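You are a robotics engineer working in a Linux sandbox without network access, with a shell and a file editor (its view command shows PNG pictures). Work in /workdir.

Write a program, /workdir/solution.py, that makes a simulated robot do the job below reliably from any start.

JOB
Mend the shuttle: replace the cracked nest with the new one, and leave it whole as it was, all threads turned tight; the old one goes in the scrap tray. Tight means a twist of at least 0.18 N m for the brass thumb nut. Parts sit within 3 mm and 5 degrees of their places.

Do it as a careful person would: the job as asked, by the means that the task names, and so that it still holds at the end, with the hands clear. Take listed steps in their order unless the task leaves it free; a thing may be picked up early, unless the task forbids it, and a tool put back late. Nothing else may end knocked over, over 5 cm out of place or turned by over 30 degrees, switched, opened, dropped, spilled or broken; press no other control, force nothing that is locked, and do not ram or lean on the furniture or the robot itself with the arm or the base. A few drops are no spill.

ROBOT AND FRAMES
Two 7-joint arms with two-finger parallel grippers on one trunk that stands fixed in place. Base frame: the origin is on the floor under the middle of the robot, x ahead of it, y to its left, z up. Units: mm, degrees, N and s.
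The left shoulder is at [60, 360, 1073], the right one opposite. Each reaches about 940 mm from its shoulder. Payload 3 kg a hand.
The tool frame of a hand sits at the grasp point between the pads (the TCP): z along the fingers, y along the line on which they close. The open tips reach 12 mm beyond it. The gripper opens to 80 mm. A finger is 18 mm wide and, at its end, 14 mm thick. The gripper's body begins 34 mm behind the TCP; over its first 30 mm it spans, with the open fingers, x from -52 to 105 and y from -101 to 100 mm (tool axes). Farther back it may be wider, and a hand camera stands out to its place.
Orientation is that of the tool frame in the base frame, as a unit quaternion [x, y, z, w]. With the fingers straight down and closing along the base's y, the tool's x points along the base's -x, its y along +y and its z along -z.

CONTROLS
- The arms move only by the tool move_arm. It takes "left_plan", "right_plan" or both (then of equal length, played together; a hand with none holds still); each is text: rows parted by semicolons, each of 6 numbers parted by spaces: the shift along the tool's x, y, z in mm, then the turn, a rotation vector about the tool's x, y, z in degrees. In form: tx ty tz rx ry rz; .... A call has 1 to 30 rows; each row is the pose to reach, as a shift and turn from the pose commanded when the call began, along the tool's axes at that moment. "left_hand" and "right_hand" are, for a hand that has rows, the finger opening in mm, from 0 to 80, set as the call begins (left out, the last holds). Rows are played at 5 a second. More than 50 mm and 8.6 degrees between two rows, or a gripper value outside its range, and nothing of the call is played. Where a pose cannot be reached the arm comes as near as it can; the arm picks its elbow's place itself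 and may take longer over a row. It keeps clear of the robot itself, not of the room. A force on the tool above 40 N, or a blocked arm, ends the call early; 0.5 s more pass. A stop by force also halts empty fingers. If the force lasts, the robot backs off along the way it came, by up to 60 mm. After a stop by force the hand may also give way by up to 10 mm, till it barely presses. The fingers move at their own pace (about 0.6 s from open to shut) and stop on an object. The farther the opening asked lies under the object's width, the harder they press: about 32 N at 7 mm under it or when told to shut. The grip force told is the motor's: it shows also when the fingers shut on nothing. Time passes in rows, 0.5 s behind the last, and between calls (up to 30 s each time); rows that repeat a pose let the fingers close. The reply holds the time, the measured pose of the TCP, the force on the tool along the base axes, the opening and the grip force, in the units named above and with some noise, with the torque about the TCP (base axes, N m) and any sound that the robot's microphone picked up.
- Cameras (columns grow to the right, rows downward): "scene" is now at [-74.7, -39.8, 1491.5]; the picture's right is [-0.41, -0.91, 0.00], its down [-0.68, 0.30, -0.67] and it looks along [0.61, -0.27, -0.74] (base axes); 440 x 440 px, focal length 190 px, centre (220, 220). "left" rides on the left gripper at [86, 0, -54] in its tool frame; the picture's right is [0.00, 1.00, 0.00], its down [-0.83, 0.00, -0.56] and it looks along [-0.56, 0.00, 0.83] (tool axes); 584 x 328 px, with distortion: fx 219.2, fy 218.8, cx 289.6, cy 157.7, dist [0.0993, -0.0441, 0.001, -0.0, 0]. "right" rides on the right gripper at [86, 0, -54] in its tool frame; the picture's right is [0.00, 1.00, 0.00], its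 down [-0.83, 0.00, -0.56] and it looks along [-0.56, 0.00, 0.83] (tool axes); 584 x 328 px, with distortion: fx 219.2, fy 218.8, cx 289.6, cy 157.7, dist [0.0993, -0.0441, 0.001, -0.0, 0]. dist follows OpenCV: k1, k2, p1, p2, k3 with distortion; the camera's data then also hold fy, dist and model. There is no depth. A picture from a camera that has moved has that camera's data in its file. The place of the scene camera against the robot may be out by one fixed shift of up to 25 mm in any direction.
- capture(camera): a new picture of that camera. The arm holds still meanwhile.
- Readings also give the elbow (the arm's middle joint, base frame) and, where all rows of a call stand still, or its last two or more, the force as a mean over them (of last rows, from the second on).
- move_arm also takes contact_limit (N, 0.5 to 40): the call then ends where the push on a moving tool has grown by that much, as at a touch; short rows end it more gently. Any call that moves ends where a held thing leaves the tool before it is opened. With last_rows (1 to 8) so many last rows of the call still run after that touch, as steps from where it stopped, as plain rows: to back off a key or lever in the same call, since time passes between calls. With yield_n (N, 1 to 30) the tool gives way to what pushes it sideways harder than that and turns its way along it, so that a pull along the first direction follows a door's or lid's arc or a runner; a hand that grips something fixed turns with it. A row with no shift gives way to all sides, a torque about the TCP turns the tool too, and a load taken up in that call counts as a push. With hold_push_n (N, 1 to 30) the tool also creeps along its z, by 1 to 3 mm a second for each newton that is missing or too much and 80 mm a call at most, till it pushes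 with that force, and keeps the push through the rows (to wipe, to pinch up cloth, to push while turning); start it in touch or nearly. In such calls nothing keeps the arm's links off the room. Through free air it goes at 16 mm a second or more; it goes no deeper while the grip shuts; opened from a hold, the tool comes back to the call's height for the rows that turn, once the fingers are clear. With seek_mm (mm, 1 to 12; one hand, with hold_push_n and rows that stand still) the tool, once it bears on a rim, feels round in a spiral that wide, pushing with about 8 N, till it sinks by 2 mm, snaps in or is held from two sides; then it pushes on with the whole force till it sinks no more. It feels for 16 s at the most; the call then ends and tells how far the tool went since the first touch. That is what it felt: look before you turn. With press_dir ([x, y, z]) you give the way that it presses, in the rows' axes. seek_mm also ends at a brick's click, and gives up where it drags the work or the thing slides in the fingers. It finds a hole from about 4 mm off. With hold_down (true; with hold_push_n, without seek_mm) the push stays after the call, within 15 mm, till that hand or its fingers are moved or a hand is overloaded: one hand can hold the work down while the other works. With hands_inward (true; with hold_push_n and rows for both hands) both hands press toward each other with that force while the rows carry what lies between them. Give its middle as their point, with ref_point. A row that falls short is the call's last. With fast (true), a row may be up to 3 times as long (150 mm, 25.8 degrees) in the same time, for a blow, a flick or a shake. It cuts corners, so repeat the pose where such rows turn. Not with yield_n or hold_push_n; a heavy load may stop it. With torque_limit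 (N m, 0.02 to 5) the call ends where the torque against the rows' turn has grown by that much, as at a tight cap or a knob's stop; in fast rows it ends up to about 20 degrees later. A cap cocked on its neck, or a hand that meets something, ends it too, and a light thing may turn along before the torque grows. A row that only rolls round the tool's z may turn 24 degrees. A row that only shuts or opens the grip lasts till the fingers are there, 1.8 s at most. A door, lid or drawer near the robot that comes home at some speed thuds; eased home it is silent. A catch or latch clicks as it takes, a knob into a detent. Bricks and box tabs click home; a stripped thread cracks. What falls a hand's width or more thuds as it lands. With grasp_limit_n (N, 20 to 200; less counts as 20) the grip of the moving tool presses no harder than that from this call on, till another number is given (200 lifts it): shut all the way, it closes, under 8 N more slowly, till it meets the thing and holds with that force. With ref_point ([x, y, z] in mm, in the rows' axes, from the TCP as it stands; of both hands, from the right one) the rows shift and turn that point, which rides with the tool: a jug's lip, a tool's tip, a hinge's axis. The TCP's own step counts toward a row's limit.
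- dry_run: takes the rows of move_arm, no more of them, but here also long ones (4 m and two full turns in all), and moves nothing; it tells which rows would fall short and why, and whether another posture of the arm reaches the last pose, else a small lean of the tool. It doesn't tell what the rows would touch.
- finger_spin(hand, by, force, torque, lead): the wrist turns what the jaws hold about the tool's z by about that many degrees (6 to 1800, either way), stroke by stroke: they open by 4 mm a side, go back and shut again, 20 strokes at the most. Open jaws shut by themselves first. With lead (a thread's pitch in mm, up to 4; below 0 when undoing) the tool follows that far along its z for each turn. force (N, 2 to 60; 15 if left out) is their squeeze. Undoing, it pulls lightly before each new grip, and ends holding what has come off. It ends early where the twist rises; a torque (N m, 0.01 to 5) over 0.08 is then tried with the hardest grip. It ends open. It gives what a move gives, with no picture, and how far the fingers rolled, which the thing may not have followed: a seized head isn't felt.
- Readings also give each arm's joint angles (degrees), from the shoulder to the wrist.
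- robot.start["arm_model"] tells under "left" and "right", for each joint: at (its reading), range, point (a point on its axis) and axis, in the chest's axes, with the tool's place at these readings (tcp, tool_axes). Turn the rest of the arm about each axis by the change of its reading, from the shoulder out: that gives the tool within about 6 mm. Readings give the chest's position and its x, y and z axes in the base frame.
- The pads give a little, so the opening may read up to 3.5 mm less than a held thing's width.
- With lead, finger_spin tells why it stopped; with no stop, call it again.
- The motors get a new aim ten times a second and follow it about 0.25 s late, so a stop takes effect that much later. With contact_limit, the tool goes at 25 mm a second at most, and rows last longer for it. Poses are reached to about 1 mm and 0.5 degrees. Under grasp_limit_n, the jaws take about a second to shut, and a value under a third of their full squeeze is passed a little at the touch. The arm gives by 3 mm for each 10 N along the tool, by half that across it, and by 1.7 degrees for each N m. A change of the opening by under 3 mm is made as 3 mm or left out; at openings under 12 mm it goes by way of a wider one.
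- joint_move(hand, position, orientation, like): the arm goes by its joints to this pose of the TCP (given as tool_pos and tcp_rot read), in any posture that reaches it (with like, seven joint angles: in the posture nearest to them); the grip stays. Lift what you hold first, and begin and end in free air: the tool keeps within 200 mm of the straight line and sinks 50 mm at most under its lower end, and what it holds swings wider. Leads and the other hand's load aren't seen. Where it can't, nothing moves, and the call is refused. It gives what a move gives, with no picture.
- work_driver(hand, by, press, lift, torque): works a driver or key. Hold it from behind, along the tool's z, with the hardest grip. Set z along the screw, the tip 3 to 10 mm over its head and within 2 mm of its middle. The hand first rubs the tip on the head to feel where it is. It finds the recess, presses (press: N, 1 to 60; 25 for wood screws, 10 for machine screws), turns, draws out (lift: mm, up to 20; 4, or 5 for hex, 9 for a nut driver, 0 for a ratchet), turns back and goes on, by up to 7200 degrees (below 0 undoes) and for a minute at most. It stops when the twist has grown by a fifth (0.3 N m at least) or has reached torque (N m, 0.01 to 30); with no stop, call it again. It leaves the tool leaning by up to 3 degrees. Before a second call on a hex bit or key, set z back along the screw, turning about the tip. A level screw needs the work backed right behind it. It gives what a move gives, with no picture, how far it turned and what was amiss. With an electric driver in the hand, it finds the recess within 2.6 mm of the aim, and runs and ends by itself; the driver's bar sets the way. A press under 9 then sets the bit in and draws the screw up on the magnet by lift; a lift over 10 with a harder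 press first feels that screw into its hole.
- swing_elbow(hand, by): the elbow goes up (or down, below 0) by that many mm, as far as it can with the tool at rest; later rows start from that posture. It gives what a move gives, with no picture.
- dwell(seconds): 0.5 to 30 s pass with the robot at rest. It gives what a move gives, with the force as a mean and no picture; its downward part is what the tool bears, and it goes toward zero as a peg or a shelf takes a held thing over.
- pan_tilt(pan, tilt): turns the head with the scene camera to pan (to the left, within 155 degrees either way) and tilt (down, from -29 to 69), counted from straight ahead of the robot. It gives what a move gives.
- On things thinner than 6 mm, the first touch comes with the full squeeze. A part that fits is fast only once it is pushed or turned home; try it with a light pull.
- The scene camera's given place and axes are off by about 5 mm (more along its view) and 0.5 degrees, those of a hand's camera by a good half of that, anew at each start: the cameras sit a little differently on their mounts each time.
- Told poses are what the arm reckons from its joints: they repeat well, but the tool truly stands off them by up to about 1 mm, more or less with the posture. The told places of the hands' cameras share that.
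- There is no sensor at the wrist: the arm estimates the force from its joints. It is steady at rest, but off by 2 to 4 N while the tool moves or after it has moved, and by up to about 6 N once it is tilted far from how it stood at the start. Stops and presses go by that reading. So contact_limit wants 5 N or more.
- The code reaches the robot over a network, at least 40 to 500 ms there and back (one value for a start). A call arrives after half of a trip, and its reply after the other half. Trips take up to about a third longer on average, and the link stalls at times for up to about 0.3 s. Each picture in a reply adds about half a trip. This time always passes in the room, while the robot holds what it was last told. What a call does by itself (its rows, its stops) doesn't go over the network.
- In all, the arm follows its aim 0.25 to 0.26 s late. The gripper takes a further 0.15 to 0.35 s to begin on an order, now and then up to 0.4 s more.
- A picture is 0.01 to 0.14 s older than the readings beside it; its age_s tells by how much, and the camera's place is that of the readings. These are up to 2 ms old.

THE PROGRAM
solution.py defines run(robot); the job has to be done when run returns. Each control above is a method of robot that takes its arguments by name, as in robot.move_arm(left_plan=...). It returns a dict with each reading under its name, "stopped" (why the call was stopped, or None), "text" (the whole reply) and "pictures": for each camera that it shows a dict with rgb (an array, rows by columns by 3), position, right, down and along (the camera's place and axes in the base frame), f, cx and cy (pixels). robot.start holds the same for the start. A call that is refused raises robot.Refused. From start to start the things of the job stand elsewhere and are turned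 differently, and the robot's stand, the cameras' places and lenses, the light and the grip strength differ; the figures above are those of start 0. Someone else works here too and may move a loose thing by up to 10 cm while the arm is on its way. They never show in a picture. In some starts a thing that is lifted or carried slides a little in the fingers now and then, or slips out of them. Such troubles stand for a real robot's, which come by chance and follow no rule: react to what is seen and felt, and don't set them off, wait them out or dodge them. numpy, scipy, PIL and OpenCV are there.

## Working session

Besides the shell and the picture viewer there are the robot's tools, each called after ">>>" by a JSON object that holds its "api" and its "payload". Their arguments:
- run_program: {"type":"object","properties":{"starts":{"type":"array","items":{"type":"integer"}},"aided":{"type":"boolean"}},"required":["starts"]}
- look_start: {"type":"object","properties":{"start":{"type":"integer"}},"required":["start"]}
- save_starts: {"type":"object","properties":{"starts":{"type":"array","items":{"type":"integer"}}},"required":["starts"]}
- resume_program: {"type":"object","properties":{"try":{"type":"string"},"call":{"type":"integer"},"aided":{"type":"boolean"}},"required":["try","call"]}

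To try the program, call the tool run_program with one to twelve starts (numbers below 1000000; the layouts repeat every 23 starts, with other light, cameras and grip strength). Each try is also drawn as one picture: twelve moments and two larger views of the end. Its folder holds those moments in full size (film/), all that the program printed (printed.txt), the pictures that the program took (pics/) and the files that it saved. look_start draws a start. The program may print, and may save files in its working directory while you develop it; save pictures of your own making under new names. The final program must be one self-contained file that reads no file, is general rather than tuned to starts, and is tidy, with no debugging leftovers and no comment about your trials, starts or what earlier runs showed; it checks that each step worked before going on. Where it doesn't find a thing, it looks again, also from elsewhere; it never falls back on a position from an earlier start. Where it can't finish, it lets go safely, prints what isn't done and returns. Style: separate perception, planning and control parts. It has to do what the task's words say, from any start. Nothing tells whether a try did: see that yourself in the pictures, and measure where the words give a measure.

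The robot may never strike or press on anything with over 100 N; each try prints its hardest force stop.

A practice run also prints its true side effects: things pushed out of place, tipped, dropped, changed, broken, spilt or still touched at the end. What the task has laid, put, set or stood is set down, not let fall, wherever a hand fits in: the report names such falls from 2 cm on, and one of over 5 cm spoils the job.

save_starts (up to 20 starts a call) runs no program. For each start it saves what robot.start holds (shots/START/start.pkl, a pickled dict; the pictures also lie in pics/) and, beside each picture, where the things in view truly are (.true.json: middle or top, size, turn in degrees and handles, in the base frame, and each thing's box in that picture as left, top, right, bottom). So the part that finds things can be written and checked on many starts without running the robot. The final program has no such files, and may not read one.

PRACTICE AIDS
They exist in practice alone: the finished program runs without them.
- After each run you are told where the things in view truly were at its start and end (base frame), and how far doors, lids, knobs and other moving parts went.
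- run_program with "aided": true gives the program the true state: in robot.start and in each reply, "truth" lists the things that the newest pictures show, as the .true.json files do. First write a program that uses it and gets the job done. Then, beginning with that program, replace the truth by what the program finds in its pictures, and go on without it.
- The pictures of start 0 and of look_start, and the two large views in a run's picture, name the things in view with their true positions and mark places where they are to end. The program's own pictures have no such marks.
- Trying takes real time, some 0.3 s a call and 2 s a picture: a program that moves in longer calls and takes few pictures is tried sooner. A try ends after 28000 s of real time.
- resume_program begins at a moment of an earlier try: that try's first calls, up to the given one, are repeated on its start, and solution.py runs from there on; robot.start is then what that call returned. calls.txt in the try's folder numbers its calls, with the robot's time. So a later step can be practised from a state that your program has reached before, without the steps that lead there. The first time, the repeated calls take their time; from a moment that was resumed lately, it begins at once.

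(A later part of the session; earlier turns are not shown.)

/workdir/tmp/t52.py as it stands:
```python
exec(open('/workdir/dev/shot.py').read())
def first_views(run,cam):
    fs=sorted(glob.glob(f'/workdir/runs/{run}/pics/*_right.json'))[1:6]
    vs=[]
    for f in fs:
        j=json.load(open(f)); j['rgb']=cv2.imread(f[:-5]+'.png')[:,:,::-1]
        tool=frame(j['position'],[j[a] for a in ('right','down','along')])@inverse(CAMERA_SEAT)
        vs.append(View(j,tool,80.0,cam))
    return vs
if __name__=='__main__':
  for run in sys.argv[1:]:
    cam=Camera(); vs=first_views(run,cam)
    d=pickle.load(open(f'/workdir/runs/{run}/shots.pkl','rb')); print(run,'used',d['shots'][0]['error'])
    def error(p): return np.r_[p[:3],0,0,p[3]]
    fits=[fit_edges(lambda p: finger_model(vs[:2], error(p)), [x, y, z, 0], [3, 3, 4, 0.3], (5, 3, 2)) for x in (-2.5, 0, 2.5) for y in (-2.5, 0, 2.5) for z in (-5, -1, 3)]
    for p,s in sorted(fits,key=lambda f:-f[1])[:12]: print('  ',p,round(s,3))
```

>>> {"api": "save_starts", "payload": {"starts": [1058,1059,1060,1061,1062,1063,1064,1065,1066,1067,1068,1069,1070,1071,1072,1073,1074,1075,1076,1077]}}

```text
shots/1058: start.pkl, pics/000_scene.true.json, pics/000_right.true.json, pics/000_left.true.json
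shots/1059: start.pkl, pics/000_scene.true.json, pics/000_right.true.json, pics/000_left.true.json
shots/1060: start.pkl, pics/000_scene.true.json, pics/000_right.true.json, pics/000_left.true.json
shots/1061: start.pkl, pics/000_scene.true.json, pics/000_right.true.json, pics/000_left.true.json
shots/1062: start.pkl, pics/000_scene.true.json, pics/000_right.true.json, pics/000_left.true.json
shots/1063: start.pkl, pics/000_scene.true.json, pics/000_right.true.json, pics/000_left.true.json
shots/1064: start.pkl, pics/000_scene.true.json, pics/000_right.true.json, pics/000_left.true.json
shots/1065: start.pkl, pics/000_scene.true.json, pics/000_right.true.json, pics/000_left.true.json
shots/1066: start.pkl, pics/000_scene.true.json, pics/000_right.true.json, pics/000_left.true.json
shots/1067: start.pkl, pics/000_scene.true.json, pics/000_right.true.json, pics/000_left.true.json
shots/1068: start.pkl, pics/000_scene.true.json, pics/000_right.true.json, pics/000_left.true.json
shots/1069: start.pkl, pics/000_scene.true.json, pics/000_right.true.json, pics/000_left.true.json
shots/1070: start.pkl, pics/000_scene.true.json, pics/000_right.true.json, pics/000_left.true.json
shots/1071: start.pkl, pics/000_scene.true.json, pics/000_right.true.json, pics/000_left.true.json
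shots/1072: start.pkl, pics/000_scene.true.json, pics/000_right.true.json, pics/000_left.true.json
shots/1073: start.pkl, pics/000_scene.true.json, pics/000_right.true.json, pics/000_left.true.json
shots/1074: start.pkl, pics/000_scene.true.json, pics/000_right.true.json, pics/000_left.true.json
shots/1075: start.pkl, pics/000_scene.true.json, pics/000_right.true.json, pics/000_left.true.json
shots/1076: start.pkl, pics/000_scene.true.json, pics/000_right.true.json, pics/000_left.true.json
shots/1077: start.pkl, pics/000_scene.true.json, pics/000_right.true.json, pics/000_left.true.json
```

>>> {"api": "save_starts", "payload": {"starts": [1081,1082,1083,1084,1085,1086,1087,1088,1089,1090,1091,1092,1093,1094,1095,1096,1097,1098,1099,1100]}}

```text
shots/1081: start.pkl, pics/000_scene.true.json, pics/000_right.true.json, pics/000_left.true.json
shots/1082: start.pkl, pics/000_scene.true.json, pics/000_right.true.json, pics/000_left.true.json
shots/1083: start.pkl, pics/000_scene.true.json, pics/000_right.true.json, pics/000_left.true.json
shots/1084: start.pkl, pics/000_scene.true.json, pics/000_right.true.json, pics/000_left.true.json
shots/1085: start.pkl, pics/000_scene.true.json, pics/000_right.true.json, pics/000_left.true.json
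shots/1086: start.pkl, pics/000_scene.true.json, pics/000_right.true.json, pics/000_left.true.json
shots/1087: start.pkl, pics/000_scene.true.json, pics/000_right.true.json, pics/000_left.true.json
shots/1088: start.pkl, pics/000_scene.true.json, pics/000_right.true.json, pics/000_left.true.json
shots/1089: start.pkl, pics/000_scene.true.json, pics/000_right.true.json, pics/000_left.true.json
shots/1090: start.pkl, pics/000_scene.true.json, pics/000_right.true.json, pics/000_left.true.json
shots/1091: start.pkl, pics/000_scene.true.json, pics/000_right.true.json, pics/000_left.true.json
shots/1092: start.pkl, pics/000_scene.true.json, pics/000_right.true.json, pics/000_left.true.json
shots/1093: start.pkl, pics/000_scene.true.json, pics/000_right.true.json, pics/000_left.true.json
shots/1094: start.pkl, pics/000_scene.true.json, pics/000_right.true.json, pics/000_left.true.json
shots/1095: start.pkl, pics/000_scene.true.json, pics/000_right.true.json, pics/000_left.true.json
shots/1096: start.pkl, pics/000_scene.true.json, pics/000_right.true.json, pics/000_left.true.json
shots/1097: start.pkl, pics/000_scene.true.json, pics/000_right.true.json, pics/000_left.true.json
shots/1098: start.pkl, pics/000_scene.true.json, pics/000_right.true.json, pics/000_left.true.json
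shots/1099: start.pkl, pics/000_scene.true.json, pics/000_right.true.json, pics/000_left.true.json
shots/1100: start.pkl, pics/000_scene.true.json, pics/000_right.true.json, pics/000_left.true.json
```

>>> {"api": "save_starts", "payload": {"starts": [1104,1105,1106,1107,1108,1109,1110,1111,1112,1113,1114,1115,1116,1117,1118,1119,1120,1121,1122,1123]}}

```text
shots/1104: start.pkl, pics/000_scene.true.json, pics/000_right.true.json, pics/000_left.true.json
shots/1105: start.pkl, pics/000_scene.true.json, pics/000_right.true.json, pics/000_left.true.json
shots/1106: start.pkl, pics/000_scene.true.json, pics/000_right.true.json, pics/000_left.true.json
shots/1107: start.pkl, pics/000_scene.true.json, pics/000_right.true.json, pics/000_left.true.json
shots/1108: start.pkl, pics/000_scene.true.json, pics/000_right.true.json, pics/000_left.true.json
shots/1109: start.pkl, pics/000_scene.true.json, pics/000_right.true.json, pics/000_left.true.json
shots/1110: start.pkl, pics/000_scene.true.json, pics/000_right.true.json, pics/000_left.true.json
shots/1111: start.pkl, pics/000_scene.true.json, pics/000_right.true.json, pics/000_left.true.json
shots/1112: start.pkl, pics/000_scene.true.json, pics/000_right.true.json, pics/000_left.true.json
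shots/1113: start.pkl, pics/000_scene.true.json, pics/000_right.true.json, pics/000_left.true.json
shots/1114: start.pkl, pics/000_scene.true.json, pics/000_right.true.json, pics/000_left.true.json
shots/1115: start.pkl, pics/000_scene.true.json, pics/000_right.true.json, pics/000_left.true.json
shots/1116: start.pkl, pics/000_scene.true.json, pics/000_right.true.json, pics/000_left.true.json
shots/1117: start.pkl, pics/000_scene.true.json, pics/000_right.true.json, pics/000_left.true.json
shots/1118: start.pkl, pics/000_scene.true.json, pics/000_right.true.json, pics/000_left.true.json
shots/1119: start.pkl, pics/000_scene.true.json, pics/000_right.true.json, pics/000_left.true.json
shots/1120: start.pkl, pics/000_scene.true.json, pics/000_right.true.json, pics/000_left.true.json
shots/1121: start.pkl, pics/000_scene.true.json, pics/000_right.true.json, pics/000_left.true.json
shots/1122: start.pkl, pics/000_scene.true.json, pics/000_right.true.json, pics/000_left.true.json
shots/1123: start.pkl, pics/000_scene.true.json, pics/000_right.true.json, pics/000_left.true.json
```

>>> {"api": "save_starts", "payload": {"starts": [1127,1128,1129,1130,1131,1132,1133,1134,1135,1136,1137,1138,1139,1140,1141,1142,1143,1144,1145,1146]}}

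```text
shots/1127: start.pkl, pics/000_scene.true.json, pics/000_right.true.json, pics/000_left.true.json
shots/1128: start.pkl, pics/000_scene.true.json, pics/000_right.true.json, pics/000_left.true.json
shots/1129: start.pkl, pics/000_scene.true.json, pics/000_right.true.json, pics/000_left.true.json
shots/1130: start.pkl, pics/000_scene.true.json, pics/000_right.true.json, pics/000_left.true.json
shots/1131: start.pkl, pics/000_scene.true.json, pics/000_right.true.json, pics/000_left.true.json
shots/1132: start.pkl, pics/000_scene.true.json, pics/000_right.true.json, pics/000_left.true.json
shots/1133: start.pkl, pics/000_scene.true.json, pics/000_right.true.json, pics/000_left.true.json
shots/1134: start.pkl, pics/000_scene.true.json, pics/000_right.true.json, pics/000_left.true.json
shots/1135: start.pkl, pics/000_scene.true.json, pics/000_right.true.json, pics/000_left.true.json
shots/1136: start.pkl, pics/000_scene.true.json, pics/000_right.true.json, pics/000_left.true.json
shots/1137: start.pkl, pics/000_scene.true.json, pics/000_right.true.json, pics/000_left.true.json
shots/1138: start.pkl, pics/000_scene.true.json, pics/000_right.true.json, pics/000_left.true.json
shots/1139: start.pkl, pics/000_scene.true.json, pics/000_right.true.json, pics/000_left.true.json
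shots/1140: start.pkl, pics/000_scene.true.json, pics/000_right.true.json, pics/000_left.true.json
shots/1141: start.pkl, pics/000_scene.true.json, pics/000_right.true.json, pics/000_left.true.json
shots/1142: start.pkl, pics/000_scene.true.json, pics/000_right.true.json, pics/000_left.true.json
shots/1143: start.pkl, pics/000_scene.true.json, pics/000_right.true.json, pics/000_left.true.json
shots/1144: start.pkl, pics/000_scene.true.json, pics/000_right.true.json, pics/000_left.true.json
shots/1145: start.pkl, pics/000_scene.true.json, pics/000_right.true.json, pics/000_left.true.json
shots/1146: start.pkl, pics/000_scene.true.json, pics/000_right.true.json, pics/000_left.true.json
```

>>> {"api": "save_starts", "payload": {"starts": [1150,1151,1152,1153,1154,1155,1156,1157,1158,1159,1160,1161,1162,1163,1164,1165,1166,1167,1168,1169]}}

```text
shots/1150: start.pkl, pics/000_scene.true.json, pics/000_right.true.json, pics/000_left.true.json
shots/1151: start.pkl, pics/000_scene.true.json, pics/000_right.true.json, pics/000_left.true.json
shots/1152: start.pkl, pics/000_scene.true.json, pics/000_right.true.json, pics/000_left.true.json
shots/1153: start.pkl, pics/000_scene.true.json, pics/000_right.true.json, pics/000_left.true.json
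shots/1154: start.pkl, pics/000_scene.true.json, pics/000_right.true.json, pics/000_left.true.json
shots/1155: start.pkl, pics/000_scene.true.json, pics/000_right.true.json, pics/000_left.true.json
shots/1156: start.pkl, pics/000_scene.true.json, pics/000_right.true.json, pics/000_left.true.json
shots/1157: start.pkl, pics/000_scene.true.json, pics/000_right.true.json, pics/000_left.true.json
shots/1158: start.pkl, pics/000_scene.true.json, pics/000_right.true.json, pics/000_left.true.json
shots/1159: start.pkl, pics/000_scene.true.json, pics/000_right.true.json, pics/000_left.true.json
shots/1160: start.pkl, pics/000_scene.true.json, pics/000_right.true.json, pics/000_left.true.json
shots/1161: start.pkl, pics/000_scene.true.json, pics/000_right.true.json, pics/000_left.true.json
shots/1162: start.pkl, pics/000_scene.true.json, pics/000_right.true.json, pics/000_left.true.json
shots/1163: start.pkl, pics/000_scene.true.json, pics/000_right.true.json, pics/000_left.true.json
shots/1164: start.pkl, pics/000_scene.true.json, pics/000_right.true.json, pics/000_left.true.json
shots/1165: start.pkl, pics/000_scene.true.json, pics/000_right.true.json, pics/000_left.true.json
shots/1166: start.pkl, pics/000_scene.true.json, pics/000_right.true.json, pics/000_left.true.json
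shots/1167: start.pkl, pics/000_scene.true.json, pics/000_right.true.json, pics/000_left.true.json
shots/1168: start.pkl, pics/000_scene.true.json, pics/000_right.true.json, pics/000_left.true.json
shots/1169: start.pkl, pics/000_scene.true.json, pics/000_right.true.json, pics/000_left.true.json
```

>>> {"api": "save_starts", "payload": {"starts": [1173,1174,1175,1176,1177,1178,1179,1180,1181,1182,1183,1184,1185,1186,1187,1188,1189,1190,1191,1192]}}

```text
shots/1173: start.pkl, pics/000_scene.true.json, pics/000_right.true.json, pics/000_left.true.json
shots/1174: start.pkl, pics/000_scene.true.json, pics/000_right.true.json, pics/000_left.true.json
shots/1175: start.pkl, pics/000_scene.true.json, pics/000_right.true.json, pics/000_left.true.json
shots/1176: start.pkl, pics/000_scene.true.json, pics/000_right.true.json, pics/000_left.true.json
shots/1177: start.pkl, pics/000_scene.true.json, pics/000_right.true.json, pics/000_left.true.json
shots/1178: start.pkl, pics/000_scene.true.json, pics/000_right.true.json, pics/000_left.true.json
shots/1179: start.pkl, pics/000_scene.true.json, pics/000_right.true.json, pics/000_left.true.json
shots/1180: start.pkl, pics/000_scene.true.json, pics/000_right.true.json, pics/000_left.true.json
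shots/1181: start.pkl, pics/000_scene.true.json, pics/000_right.true.json, pics/000_left.true.json
shots/1182: start.pkl, pics/000_scene.true.json, pics/000_right.true.json, pics/000_left.true.json
shots/1183: start.pkl, pics/000_scene.true.json, pics/000_right.true.json, pics/000_left.true.json
shots/1184: start.pkl, pics/000_scene.true.json, pics/000_right.true.json, pics/000_left.true.json
shots/1185: start.pkl, pics/000_scene.true.json, pics/000_right.true.json, pics/000_left.true.json
shots/1186: start.pkl, pics/000_scene.true.json, pics/000_right.true.json, pics/000_left.true.json
shots/1187: start.pkl, pics/000_scene.true.json, pics/000_right.true.json, pics/000_left.true.json
shots/1188: start.pkl, pics/000_scene.true.json, pics/000_right.true.json, pics/000_left.true.json
shots/1189: start.pkl, pics/000_scene.true.json, pics/000_right.true.json, pics/000_left.true.json
shots/1190: start.pkl, pics/000_scene.true.json, pics/000_right.true.json, pics/000_left.true.json
shots/1191: start.pkl, pics/000_scene.true.json, pics/000_right.true.json, pics/000_left.true.json
shots/1192: start.pkl, pics/000_scene.true.json, pics/000_right.true.json, pics/000_left.true.json
```

>>> {"api": "save_starts", "payload": {"starts": [1196,1197,1198,1199,1200,1201,1202,1203,1204,1205,1206,1207,1208,1209,1210,1211,1212,1213,1214,1215]}}

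```text
shots/1196: start.pkl, pics/000_scene.true.json, pics/000_right.true.json, pics/000_left.true.json
shots/1197: start.pkl, pics/000_scene.true.json, pics/000_right.true.json, pics/000_left.true.json
shots/1198: start.pkl, pics/000_scene.true.json, pics/000_right.true.json, pics/000_left.true.json
shots/1199: start.pkl, pics/000_scene.true.json, pics/000_right.true.json, pics/000_left.true.json
shots/1200: start.pkl, pics/000_scene.true.json, pics/000_right.true.json, pics/000_left.true.json
shots/1201: start.pkl, pics/000_scene.true.json, pics/000_right.true.json, pics/000_left.true.json
shots/1202: start.pkl, pics/000_scene.true.json, pics/000_right.true.json, pics/000_left.true.json
shots/1203: start.pkl, pics/000_scene.true.json, pics/000_right.true.json, pics/000_left.true.json
shots/1204: start.pkl, pics/000_scene.true.json, pics/000_right.true.json, pics/000_left.true.json
shots/1205: start.pkl, pics/000_scene.true.json, pics/000_right.true.json, pics/000_left.true.json
shots/1206: start.pkl, pics/000_scene.true.json, pics/000_right.true.json, pics/000_left.true.json
shots/1207: start.pkl, pics/000_scene.true.json, pics/000_right.true.json, pics/000_left.true.json
shots/1208: start.pkl, pics/000_scene.true.json, pics/000_right.true.json, pics/000_left.true.json
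shots/1209: start.pkl, pics/000_scene.true.json, pics/000_right.true.json, pics/000_left.true.json
shots/1210: start.pkl, pics/000_scene.true.json, pics/000_right.true.json, pics/000_left.true.json
shots/1211: start.pkl, pics/000_scene.true.json, pics/000_right.true.json, pics/000_left.true.json
shots/1212: start.pkl, pics/000_scene.true.json, pics/000_right.true.json, pics/000_left.true.json
shots/1213: start.pkl, pics/000_scene.true.json, pics/000_right.true.json, pics/000_left.true.json
shots/1214: start.pkl, pics/000_scene.true.json, pics/000_right.true.json, pics/000_left.true.json
shots/1215: start.pkl, pics/000_scene.true.json, pics/000_right.true.json, pics/000_left.true.json
```

>>> {"api": "save_starts", "payload": {"starts": [1219,1220,1221,1222,1223,1224,1225,1226,1227,1228,1229,1230,1231,1232,1233,1234,1235,1236,1237,1238]}}

```text
shots/1219: start.pkl, pics/000_scene.true.json, pics/000_right.true.json, pics/000_left.true.json
shots/1220: start.pkl, pics/000_scene.true.json, pics/000_right.true.json, pics/000_left.true.json
shots/1221: start.pkl, pics/000_scene.true.json, pics/000_right.true.json, pics/000_left.true.json
shots/1222: start.pkl, pics/000_scene.true.json, pics/000_right.true.json, pics/000_left.true.json
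shots/1223: start.pkl, pics/000_scene.true.json, pics/000_right.true.json, pics/000_left.true.json
shots/1224: start.pkl, pics/000_scene.true.json, pics/000_right.true.json, pics/000_left.true.json
shots/1225: start.pkl, pics/000_scene.true.json, pics/000_right.true.json, pics/000_left.true.json
shots/1226: start.pkl, pics/000_scene.true.json, pics/000_right.true.json, pics/000_left.true.json
shots/1227: start.pkl, pics/000_scene.true.json, pics/000_right.true.json, pics/000_left.true.json
shots/1228: start.pkl, pics/000_scene.true.json, pics/000_right.true.json, pics/000_left.true.json
shots/1229: start.pkl, pics/000_scene.true.json, pics/000_right.true.json, pics/000_left.true.json
shots/1230: start.pkl, pics/000_scene.true.json, pics/000_right.true.json, pics/000_left.true.json
shots/1231: start.pkl, pics/000_scene.true.json, pics/000_right.true.json, pics/000_left.true.json
shots/1232: start.pkl, pics/000_scene.true.json, pics/000_right.true.json, pics/000_left.true.json
shots/1233: start.pkl, pics/000_scene.true.json, pics/000_right.true.json, pics/000_left.true.json
shots/1234: start.pkl, pics/000_scene.true.json, pics/000_right.true.json, pics/000_left.true.json
shots/1235: start.pkl, pics/000_scene.true.json, pics/000_right.true.json, pics/000_left.true.json
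shots/1236: start.pkl, pics/000_scene.true.json, pics/000_right.true.json, pics/000_left.true.json
shots/1237: start.pkl, pics/000_scene.true.json, pics/000_right.true.json, pics/000_left.true.json
shots/1238: start.pkl, pics/000_scene.true.json, pics/000_right.true.json, pics/000_left.true.json
```

```bash
cd /workdir && ls && wc -l dev/src/*.py && cat dev/build.py && cat tmp/t58.py && ls runs 2>/dev/null | tail -5
```

```text
dev
pics
runs
shots
solution.py
start0
tab.py
tmp
    7 dev/src/00_head.py
  239 dev/src/10_geometry.py
   94 dev/src/20_shapes.py
  186 dev/src/30_view.py
  221 dev/src/40_find.py
   86 dev/src/45_room.py
  154 dev/src/50_scene.py
  423 dev/src/60_plan.py
   90 dev/src/70_arm.py
  551 dev/src/80_job.py
 2051 total
import glob,sys
src=''.join(open(f).read() for f in sorted(glob.glob('/workdir/dev/src/*.py')))
extra=''.join('\n\n'+open('/workdir/dev/'+n+'.py').read() for n in sys.argv[1:])
open('/workdir/solution.py','w').write(src+extra)
print(len(src.splitlines()),'lines',sys.argv[1:])
exec(open('/workdir/tmp/t52.py').read().split("if __name__")[0])
rng=np.random.default_rng(1)
SEAT0=CAMERA_SEAT.copy()
def test(tag,mk):
    global CAMERA_SEAT
    CAMERA_SEAT=SEAT0; cam=Camera(); vs=mk(cam); t=time.process_time(); ok=seat_camera(vs,cam); t=time.process_time()-t
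    true=cam.seat(); e0=cam.error.copy()
    share=fit_edges(lambda p: finger_model(vs,np.r_[p[:3],0,0,p[3]]),e0[[0,1,2,5]],[3,3,4,.3],(5,3,2))[1]
    out=[]
    for k in range(4):
        want=rng.normal(0,1,3)*[3.2,3.2,4.5]
        CAMERA_SEAT=true@inverse(shift(*want)); cam.error=np.zeros(6)
        ok2=seat_camera(vs,cam); miss=distance(cam.seat(),true)
        if not ok2 or miss>0.6: out.append((want,ok2,round(miss,2)))
    print(tag,ok,e0[[0,1,2,5]],'%.2f %.1fs'%(share,t),out,flush=True)
if sys.argv[1]=='runs':
    runs={}
    for r in sorted(glob.glob('/workdir/runs/*/shots.pkl')):
        r=r.split('/')[-2]
        if not r.startswith('034'): runs[r.split('_')[1]]=r
    for r in runs.values(): test(r,lambda cam:first_views(r,cam)[:2])
else:
    for f in sorted(glob.glob('/workdir/shots/1???/start.pkl')):
        s=pickle.load(open(f,'rb')); p=s['pictures']['right']
        test(f.split('/')[-2],lambda cam:[View(p,told(p)@inverse(SEAT0),80.0,cam)])
036_start134
036_start139
036_start142
036_start153
036_start155
```

```bash
cd /workdir && cat dev/src/00_head.py dev/src/10_geometry.py dev/src/20_shapes.py dev/src/30_view.py
```

```text
"""Mends the shuttle: takes off the thumb nuts, scraps the cracked nest, fits the new one and tightens the nuts.

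The right arm does the work and sees with its hand camera. Perception fits known
shapes to edges and colours and keeps a map of the scene; planning chooses grasps,
places and routes that are clear; control takes the steps and checks each of them.
"""

import collections
import contextlib
import functools
import itertools

import cv2
import numpy as np
from scipy import ndimage
from scipy.spatial import ConvexHull
from scipy.spatial.transform import Rotation


class Trouble(Exception):
    """A step did not work out."""


# =============================================================================
# Geometry (mm and degrees; poses of things are 4 x 4 matrices)
# =============================================================================

def turn(axis, degrees):
    """The pose that turns about the x, y or z axis."""
    i, j = {'x': (1, 2), 'y': (2, 0), 'z': (0, 1)}[axis]
    c, s = np.cos(np.radians(degrees)), np.sin(np.radians(degrees))
    pose = np.eye(4)
    pose[[i, i, j, j], [i, j, i, j]] = c, -s, s, c
    return pose


def shift(x=0.0, y=0.0, z=0.0):
    pose = np.eye(4)
    pose[:3, 3] = x, y, z
    return pose


def nudge(change):
    """The pose of a shift (first three numbers) and a rotation vector (last three)."""
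    pose = shift(*change[:3])
    pose[:3, :3] = cv2.Rodrigues(np.radians(np.asarray(change[3:6], float)))[0]
    return pose


def inverse(pose):
    back = np.eye(4)
    back[:3, :3] = pose[:3, :3].T
    back[:3, 3] = -pose[:3, :3].T @ pose[:3, 3]
    return back


def carry(pose, points):
    return np.asarray(points, float) @ pose[:3, :3].T + pose[:3, 3]


def heading(vector):
    return np.degrees(np.arctan2(vector[1], vector[0]))


def tilt_of(pose):
    """The angle between a thing's own z axis and the vertical."""
    return np.degrees(np.arccos(np.clip(pose[2, 2], -1, 1)))


def ring(radius, z, x=0.0, y=0.0, count=24):
    a = np.linspace(0, 2 * np.pi, count + 1)
    return np.c_[x + radius * np.cos(a), y + radius * np.sin(a), np.full(count + 1, float(z))]


def oblong(xs, ys, z):
    return np.array([(xs[i], ys[j], z) for i, j in ((0, 0), (1, 0), (1, 1), (0, 1), (0, 0))], float)


def tool_pose(at, yaw=0.0, lean=0.0, roll=0.0):
    """The tool pointing down, turned about the vertical, then about its own y and x."""
    return shift(*at) @ turn('z', yaw) @ turn('y', 180 + lean) @ turn('x', roll)


def wrist_yaw(degrees):
    """The same yaw, counted so that it runs through the range of the wrist without a jump."""
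    return (degrees + 135) % 360 - 135


def tool_angles(pose):
    """Yaw, lean and roll of a tool pose."""
    yaw = wrist_yaw(heading(-pose[:, 0]))
    return np.array([yaw, np.degrees(np.arcsin(pose[2, 0].clip(-1, 1))), heading(-pose[2, 2:0:-1])])


def angle_between(a, b):
    return np.degrees(np.arccos(np.clip((np.trace(a[:3, :3].T @ b[:3, :3]) - 1) / 2, -1, 1)))


def distance(a, b):
    return np.linalg.norm(a[:3, 3] - b[:3, 3])


def apart(a, b):
    """The distance of two poses as seen from above."""
    return np.linalg.norm(a[:2, 3] - b[:2, 3])


def above(pose, height):
    return shift(z=height) @ pose


def spun(pose, degrees, axis):
    """The pose turned about the vertical through a point."""
    return shift(*axis) @ turn('z', degrees) @ shift(*-axis) @ pose


def squared(pose, direction):
    """The pose turned in place so that the nearest of its axes lies along a direction."""
    along = direction @ pose[:3, :3]
    nearest = np.abs(along).argmax()
    tip = Rotation.align_vectors([direction], [pose[:3, nearest] * np.sign(along[nearest])])[0]
    return frame(pose[:3, 3], tip.apply(pose[:3, :3].T))


def frame(at, axes):
    """The pose with its origin and its x, y and z axes as given."""
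    pose = shift(*at)
    pose[:3, :3] = Rotation.from_matrix(np.transpose(axes)).as_matrix()
    return pose


def glide(start, end, step=45.0, swing=8.0):
    """Evenly spaced tool poses from the start (left out) to the end."""
    a, b = (np.r_[pose[:3, 3], tool_angles(pose)] for pose in (start, end))
    count = int(np.ceil(max(np.linalg.norm(b[:3] - a[:3]) / step, np.abs(b - a)[3:].sum() / swing, 1)))
    return [tool_pose(c[:3], *c[3:]) for c in np.linspace(a, b, count + 1)[1:]]


class Solid:
    """A convex body, given by its corners."""

    def __init__(self, corners):
        self.corners = np.asarray(corners, float)
        self.planes = np.unique(ConvexHull(self.corners).equations.round(5), axis=0)

    @classmethod
    def box(cls, xs, ys, zs):
        return cls(list(itertools.product(xs, ys, zs)))

    @classmethod
    def drum(cls, radius, zs, x=0.0, y=0.0):
        return cls(np.vstack([ring(radius, z, x, y, 16)[:-1] for z in zs]))

    def surface(self, spacing):
        """Points all over the body's faces."""
        points = [self.corners]
        for a, b, c in self.corners[ConvexHull(self.corners).simplices]:
            count = int(np.linalg.norm([a - b, b - c, c - a], axis=1).max() / spacing) + 1
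            points.append([a + ((b - a) * i + (c - a) * j) / count
                           for i in range(count + 1) for j in range(count + 1 - i)])
        points = np.vstack(points)
        kept = np.unique(np.round(points / spacing), axis=0, return_index=True)[1]
        return np.vstack([self.corners, points[kept]])

    def gap(self, points):
        """Distance of the points from the body (a lower bound; below zero inside)."""
        return (points @ self.planes[:, :3].T + self.planes[:, 3]).max(-1)

    def hides(self, eye, points, skin):
        """Whether the body, less a thin skin, lies between the eye and each point."""
        near = self.planes[:, :3] @ eye + self.planes[:, 3] + skin
        slope = (points - eye) @ self.planes[:, :3].T
        cross = -near / np.where(np.abs(slope) < 1e-9, 1e-9, slope)
        enter = np.where(slope < -1e-9, cross, 0.0).max(1)
        leave = np.where(slope > -1e-9, cross, 1.0).min(1)
        return enter < np.minimum(leave, 1.0)


class Shape:
    """Convex bodies, and the lines on them that show as edges in a picture."""

    def __init__(self, solids, lines=(), spacing=4.0):
        self.solids = list(solids)
        self.corners = np.vstack([solid.corners for solid in self.solids])
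        points, tangents = [np.zeros((0, 3))], [np.zeros((0, 3))]
        for line in lines:
            for a, b in zip(line[:-1], line[1:]):
                a, b = np.asarray(a, float), np.asarray(b, float)
                length = np.linalg.norm(b - a)
                count = max(1, int(length / spacing))
                points.append(a + np.outer((np.arange(count) + 0.5) / count, b - a))
                tangents.append(np.tile((b - a) / length, (count, 1)))
        self.points, self.tangents = np.vstack(points), np.vstack(tangents)

    def surface(self):
        return np.vstack([solid.surface(np.clip(np.ptp(solid.corners, axis=0).min() / 4, 6, 18))
                          for solid in self.solids])

    def core(self):
        """Points that lie well inside the shape's outline from any side."""
        return np.vstack([0.75 * solid.surface(np.ptp(solid.corners, axis=0).max() / 12) + 0.25 * solid.corners.mean(0)
                          for solid in self.solids])


class Thing:
    """A shape at a pose."""

    def __init__(self, shape, pose):
        self.shape, self.pose = shape, pose

    @property
    def at(self):
        return self.pose[:3, 3]

    def moved(self, pose):
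        return Thing(self.shape, pose @ self.pose)

    def gap(self, points):
        local = carry(inverse(self.pose), points)
        return np.min([solid.gap(local) for solid in self.shape.solids], axis=0)

    def hides(self, eye, points, skin=0.5):
        back = inverse(self.pose)
        eye, points = carry(back, eye), carry(back, points)
        return np.any([solid.hides(eye, points, skin) for solid in self.shape.solids], axis=0)

    def grazed(self, eye, points):
        """Whether points of the thing lie far back on a face that the eye sees edge-on."""
        sight = eye - points
        return self.hides(eye, points + 12 * sight / np.linalg.norm(sight, axis=1, keepdims=True), skin=-0.7)

    def lowest(self):
        return carry(self.pose, self.shape.corners)[:, 2].min()

    def highest(self):
        return carry(self.pose, self.shape.corners)[:, 2].max()

    def extent(self, direction):
        return np.ptp(carry(self.pose, self.shape.corners) @ direction)

    def settled(self):
        """The thing as it comes to rest, when let go, on the nearest of its sides."""
        level = Thing(self.shape, squared(self.pose, np.array([0.0, 0.0, 1.0])))
        return level.moved(shift(z=self.lowest() - level.lowest()))


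# =============================================================================
# What is known beforehand: the shapes of the hand and of the parts
# =============================================================================

# The hand, in the tool's frame. A finger's own y starts at its pad.
CAMERA_SEAT = shift(86.4, 0, -54.2) @ turn('y', -34.2) @ turn('z', 90)
FINGER = Shape([Solid.box((-9, 9), (-1, 14), (-6, 12)),
                Solid([(x, y, z) for x in (-10, 10) for y, z in ((6, -6), (15, -6), (14, -24), (25, -24))]),
                Solid.box((-11, 11), (8, 26), (-36, -22))])
FINGER_MARKS = Shape([Solid.box((-1, 1), (15, 17), (-36, -34))],
                     [[(8.9, 1.5, 9.5), (8.9, 12.5, 9.5)], [(8.9, 9.3, -5), (8.9, 9.3, 9)],
                      [(8.9, 14.2, -5), (8.9, 14.2, 9)], [(7.5, 7.9, -5.9), (-7.5, 7.9, -5.9)],
                      [(-8.9, 1, -5.3), (-8.9, 6.5, -5.3)]], spacing=1.6)
PALM = Shape([Solid([(side * x, y, z) for side in (-1, 1) for y in (-101, 101)
                     for x, z in ((19, -34), (27, -55), (32, -125))]),
              Solid.box((-53, -25), (-18, 18), (-85, -44)),
              Solid([(x, y, z) for y in (-17, 17)
                     for x, z in ((97, -46), (115, -70), (92, -87), (30, -97), (74, -60))]),
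              Solid.drum(47, (-290, -105)),
              Solid.drum(24, (-160, -110), -50, -50)])
OPEN = 80.0

# Colours as ranges of hue and a least strength, with the blue mat as the reference.
MAT_CHROMA = np.array([-0.48, -0.30])
HUES = {'blue': (190, 235, 0.27), 'green': (130, 185, 0.22), 'olive': (80, 130, 0.12),
        'brass': (62, 115, 0.45), 'orange': (5, 75, 0.25)}
MAT_RIM = 14.0

# The thumb nut, from the middle of its head; the collar is below.
NUT = Shape([Solid.drum(13.5, (-5.6, 5.8)), Solid.drum(9.1, (-11.7, -5))],
            [ring(13.2, 6.1), ring(4.0, 5.7), ring(13.1, -5.7), ring(9.1, -11.7), ring(3.9, -11.7)])
NUT_DROP, NUT_WIDTH = 12.0, 27.0
PITCH, THREAD = 1.25, 6.5    # how far it travels on its stud in one turn, and in all

# The nest, from its middle: two stud holes, and a pocket on top.
STUDS = (-38.0, 38.0)
NEST = Shape([Solid.box((-52, 52), (-20, 20), (-11.8, 11.8))],
             [oblong((-51.7, 51.7), (-19.9, 19.9), z) for z in (-11.8, 11.7)]
             + [[(x, y, -11), (x, y, 11)] for x in (-51.7, 51.7) for y in (-19.9, 19.9)]
             + [oblong((-12.9, 12.9), (-7.9, 7.9), 11.7)]
             + [ring(4.6, z, x, count=10) for x in STUDS for z in (-11.8, 11.7)])
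NEST_DROP, NEST_WIDTH = 12.0, 40.0
IN_POCKET = list(itertools.product((-8, 0, 8), (-4, 0, 4), [NEST_DROP]))
ROUND_POCKET = list(itertools.product((-21, -8, 8, 21), (-14, 14), [NEST_DROP]))

# The tray, from the middle of its underside.
TRAY_FLOOR, TRAY_INSIDE = 4.0, np.array([77.0, 52.0])
TRAY = Shape([Solid.box((-75, 75), (-50, 50), (0, TRAY_FLOOR))]
             + [Solid([(x, side * y, z) for x in (-73, 73) for y, z in ((49, 1), (52, 1), (52, 40), (54.5, 40))])
                for side in (-1, 1)]
             + [Solid([(side * x, y, z) for y in (-48, 48) for x, z in ((74, 1), (77, 1), (77, 40), (79.5, 40))])
                for side in (-1, 1)],
             [[(-68, side * 54.3, 39.6), (68, side * 54.3, 39.6)] for side in (-1, 1)]
             + [[(side * 79.3, -43, 39.6), (side * 79.3, 43, 39.6)] for side in (-1, 1)])

# The shuttle, from the bench under the middle of its nest; x points to its end wall and handle.
PLATE_TOP, STUD_TOP = 12.0, 45.0
SHUTTLE = Shape([Solid.box((-79, 100), (-51, 51), (0, PLATE_TOP - 0.2)),
                 Solid.box((100, 105), (-63, 63), (0, 58)),
                 Solid.box((104, 146), (-48, 48), (22, 36))]
                + [Solid.drum(4, (PLATE_TOP - 1, STUD_TOP), x) for x in STUDS],
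                [[(100, 51.3, 12), (-79.3, 51.3, 12), (-79.3, -51.3, 12), (100, -51.3, 12)],
                 [(100, -62.9, 58), (100, 62.9, 58)]]
                + [ring(4.6, 13.6, x, y, 10) for x in (-68, 84) for y in (-40, 40)])
NEST_SEAT = shift(z=PLATE_TOP + NEST_DROP)
NUT_SEATS = [shift(x, 0, PLATE_TOP + 2 * NEST_DROP + NUT_DROP) for x in STUDS]

FLOORS = np.array([0, TRAY_FLOOR, PLATE_TOP, 2 * NEST_DROP, PLATE_TOP + 2 * NEST_DROP, STUD_TOP])


class Kind:
    """A kind of loose part: its shape and colour, the ways it can lie on a level top, and the yaws to try."""

    def __init__(self, shape, colour, rests, yaws, guesses=2):
        self.shape, self.colour, self.yaws, self.guesses = shape, colour, yaws, guesses
        self.rests = [shift(z=-Thing(shape, rest).lowest()) @ rest for rest in rests]


NEST_RESTS = [turn('x', tilt) for tilt in (0, 180, 90, -90)] + [turn('y', 90), turn('y', 90) @ turn('x', 180)]
NUT_KIND = Kind(NUT, 'brass', [turn('x', tilt) for tilt in (0, 180, 90, 54)], range(0, 360, 30), 3)
NEW_KIND = Kind(NEST, 'green', NEST_RESTS, range(0, 180, 15))
OLD_KIND = Kind(NEST, 'olive', NEST_RESTS, range(0, 180, 15))
TRAY_KIND = Kind(TRAY, 'orange', [np.eye(4)], range(0, 180, 15), 6)
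NUTS = ('first nut', 'second nut')
KINDS = {'tray': TRAY_KIND, 'old nest': OLD_KIND, 'new nest': NEW_KIND, **dict.fromkeys(NUTS, NUT_KIND)}
SEATS = {'old nest': NEST_SEAT, 'new nest': NEST_SEAT, **dict(zip(NUTS, NUT_SEATS))}
AS_FOUND = {name: Thing(KINDS[name].shape, SEATS[name]) for name in ('old nest', *NUTS)}


def fingers_at(opening, shape=FINGER):
    """Both fingers in the tool's frame."""
    return [Thing(shape, np.diag([1.0, side, 1.0, 1.0]) @ shift(y=opening / 2)) for side in (1, -1)]


# =============================================================================
# Perception: pictures and model fitting
# =============================================================================

class Camera:
    """What is learnt about the hand camera: its true seat on the hand, and its colour cast."""

    def __init__(self):
        self.error = np.zeros(6)
        self.cast = None

    def seat(self, error=None):
        return CAMERA_SEAT @ nudge(self.error if error is None else error)


class View:
    """One picture of the hand camera, straightened; `cover` is what the hand itself puts in front of it."""

    def __init__(self, picture, tool, opening, camera):
        self.tool, self.opening, self.camera = tool, opening, camera
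        self.focal = np.array([picture['f'], picture.get('fy', picture['f'])], float)
        self.centre = np.array([picture['cx'], picture['cy']], float)
        lens = np.array([[self.focal[0], 0, self.centre[0]], [0, self.focal[1], self.centre[1]], [0, 0, 1]])
        rgb = np.asarray(picture['rgb'], np.float32)
        self.height, self.width = rgb.shape[:2]
        u, v = cv2.initUndistortRectifyMap(lens, np.asarray(picture.get('dist', np.zeros(5)), float),
                                           None, lens, (self.width, self.height), cv2.CV_32FC1)
        self.rgb = cv2.remap(rgb, u, v, cv2.INTER_CUBIC, borderMode=cv2.BORDER_REPLICATE).clip(0, 255)
        self.framed = (u > 1) & (u < self.width - 2) & (v > 1) & (v < self.height - 2)
        self.smooth = cv2.GaussianBlur(self.rgb, (0, 0), 0.6)
        self.colours = self._sort_colours()
        self.cover = [finger.moved(tool) for finger in fingers_at(opening)]

    def _sort_colours(self):
        """Masks of the colours that matter, by hue, with the blue mat as the reference for white."""
        level = np.log(self.smooth + 4)
        chroma = np.dstack([level[..., 0] - level[..., 1], level[..., 1] - level[..., 2]])
        if self.camera.cast is None:
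            blue = (chroma[..., 0] < -0.12) & (chroma.sum(2) < -0.25) & (chroma[..., 1] < 0.05)
            blue &= self.smooth[..., 1] > 40
            if blue.mean() > 0.04:
                self.camera.cast = np.median(chroma[blue], axis=0) - MAT_CHROMA
        if self.camera.cast is not None:
            chroma = chroma - self.camera.cast
        hue = np.degrees(np.arctan2(chroma[..., 1], chroma[..., 0])) % 360
        strength = np.hypot(chroma[..., 0], chroma[..., 1])
        masks = {name: (hue > low) & (hue < high) & (strength > least) & self.framed
                 for name, (low, high, least) in HUES.items()}
        blues = self.smooth[..., 2]
        masks['mat'] = masks['blue'] & (blues > 0.62 * np.median(blues[masks['blue']] if masks['blue'].any() else 0))
        masks['glare'] = (self.smooth > 0.9 * self.smooth.max((0, 1)))[..., :2].all(2)
        return masks

    def eye(self, error=None):
        """The camera's pose in the base frame."""
        return self.tool @ self.camera.seat(error)

    def project(self, points, eye=None):
        local = carry(inverse(self.eye() if eye is None else eye), points)
        return local[..., :2] / np.maximum(local[..., 2:], 1.0) * self.focal + self.centre

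    def rays(self, pixels):
        """The directions, in the base frame, in which pixels look."""
        local = np.c_[(np.reshape(pixels, (-1, 2)) - self.centre) / self.focal, np.ones(np.size(pixels) // 2)]
        return local @ self.eye()[:3, :3].T

    def onto_level(self, pixels, z):
        """Where the rays through pixels meet a level plane; those that do not are left out."""
        origin, rays = self.eye()[:3, 3], self.rays(pixels)
        rays = rays[rays[:, 2] < -0.1]
        return origin + rays * (z - origin[2]) / rays[:, 2:]

    def look_up(self, mask, pixels):
        """A mask's values at the pixels; False outside the picture."""
        u, v = np.round(pixels.clip(-1, 9999)).astype(int).T
        inside = (u >= 0) & (u < self.width) & (v >= 0) & (v < self.height)
        return inside & mask[v.clip(0, self.height - 1), u.clip(0, self.width - 1)]

    def showing(self, points, hiders):
        """The pixels of those of the points that are in sight."""
        eye, pixels = self.eye()[:3, 3], self.project(points)
        seen = self.look_up(self.framed, pixels)
        for hider in self.cover + hiders:
            seen &= ~hider.hides(eye, points)
        return pixels[seen]

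    def patch(self, things):
        """The window of the picture in which the things lie, and the mask of them in it."""
        eye, hulls = self.eye(), []
        for thing in things:
            for solid in thing.shape.solids:
                corners = carry(thing.pose, solid.corners)
                if ((corners - eye[:3, 3]) @ eye[:3, 2]).min() > 5:
                    pixels = np.round(self.project(corners, eye).clip(-4000, 4000) * 8).astype(np.int32)
                    hulls.append(cv2.convexHull(pixels)[:, 0])
        every = np.vstack(hulls or [np.zeros((1, 2), np.int32)]) // 8
        size = np.array([self.width, self.height], np.int32)
        low = every.min(0).clip(0, size - 1)
        high = (every.max(0) + 2).clip(low + 1, size)
        mask = np.zeros((high - low)[::-1], np.uint8)
        for hull in hulls:
            cv2.fillConvexPoly(mask, (hull - 8 * low).astype(np.int32), 1, cv2.LINE_8, 3)
        return np.s_[low[1]:high[1], low[0]:high[0]], mask

    def outline(self, things, grow=0):
        """The mask of the pixels that the things cover."""
        whole = np.zeros((self.height, self.width), np.uint8)
        window, mask = self.patch(things)
        whole[window] = mask
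        return cv2.dilate(whole, np.ones((2 * grow + 1,) * 2, np.uint8)) > 0

    def trace(self, thing, eye, hiders, reach):
        """Search across the thing's visible lines for edges in the picture.

        Gives the numbers of the model points, the normals of their lines (shorter where
        they are very near), the pixels of the edges and how clear each edge is (0 to 1).
        """
        points = carry(thing.pose, thing.shape.points)
        pixels = self.project(points, eye)
        along = self.project(points + thing.shape.tangents @ thing.pose[:3, :3].T * 0.1, eye) - pixels
        seen = self.look_up(self.framed, pixels) & ~thing.grazed(eye[:3, 3], points)
        for hider in [thing, *hiders]:
            seen &= ~hider.hides(eye[:3, 3], points)
        index = np.flatnonzero(seen)
        if not len(index):
            return index, np.zeros((0, 2)), np.zeros((0, 2)), np.zeros(0)
        pixels, along = pixels[index], along[index]
        along /= np.linalg.norm(along, axis=1, keepdims=True) + 1e-9
        normals = along[:, ::-1] * [-1, 1]

        steps = np.arange(-np.ceil(2 * reach) - 2, np.ceil(2 * reach) + 3) / 2
        profile = 0
        for side in (-1, 0, 1):
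            grid = (pixels + side * along)[:, None] + steps[:, None] * normals[:, None]
            profile = profile + cv2.remap(self.smooth, grid.astype(np.float32), None, cv2.INTER_LINEAR) / 3
        rise = np.linalg.norm(profile[:, 2:] - profile[:, :-2], axis=2)
        middle, steps = rise[:, 1:-1], steps[2:-2]
        peaks = (middle >= rise[:, :-2]) & (middle > rise[:, 2:])
        best = (np.sqrt(middle) * peaks * np.exp(-(steps / reach) ** 2)).argmax(1)
        rows = np.arange(len(index))
        before, peak, after = (rise[rows, best + k] for k in range(3))
        offset = steps[best] + 0.25 * (after - before) / np.maximum(2 * peak - before - after, 1e-6)
        contrast = peak / (np.linalg.norm(profile[rows, best + 2], axis=1) + 40)
        clear = np.clip((contrast - 0.015) / 0.05, 0, 1) * peaks[rows, best]
        edges = pixels + np.clip(offset, -reach - 1, reach + 1)[:, None] * normals
        return index, normals * np.minimum(carry(inverse(eye), points[index])[:, 2:] / 80, 1), edges, clear


def fit_edges(model, start, spread, reaches=(4.0, 3.0, 2.0, 1.5)):
    """Adjust parameters till the model's lines lie on edges in the pictures.

    model(parameters) lists (view, camera pose, thing, things that may hide it);
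    spread tells how far each parameter may be from its start. Gives the
    parameters and the share of the visible model points that found their edge.
    """
    start, spread = np.asarray(start, float), np.asarray(spread, float)
    now, share = start.copy(), 0.0
    for reach in reaches:
        traces = [view.trace(thing, eye, hiders, reach) for view, eye, thing, hiders in model(now)]
        clear = np.concatenate([trace[3] for trace in traces])
        if len(clear) < 8:
            return start, 0.0

        def misses(parameters):
            return np.concatenate([
                ((view.project(carry(thing.pose, thing.shape.points[index]), eye) - edges) * normals).sum(1)
                for (view, eye, thing, _), (index, normals, edges, _) in zip(model(parameters), traces)])

        miss = misses(now)
        slopes = np.array([(misses(now + 0.01 * step) - miss) / 0.01 for step in np.diag(spread)]).T
        for scale in (0.6 * reach, 0.4 * reach, 0.3 * reach):
            weighted = slopes.T * clear / (1 + (miss / scale) ** 2)
            step = -np.linalg.solve(weighted @ slopes + np.eye(len(now)), weighted @ miss + (now - start) / spread)
            now, miss = now + step * spread, miss + slopes @ step
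        share = float(np.mean(np.sqrt(clear) * np.exp(-(miss / 1.0) ** 2)))
    return now, share


def blobs(mask, least, most=8):
    """The middles of the largest patches of a mask."""
    closed = cv2.morphologyEx(mask.astype(np.uint8), cv2.MORPH_CLOSE, np.ones((3, 3), np.uint8))
    _, _, stats, middles = cv2.connectedComponentsWithStats(closed)
    areas = stats[1:, cv2.CC_STAT_AREA]
    return [middles[1 + i] for i in np.argsort(-areas)[:most] if areas[i] >= least]
```

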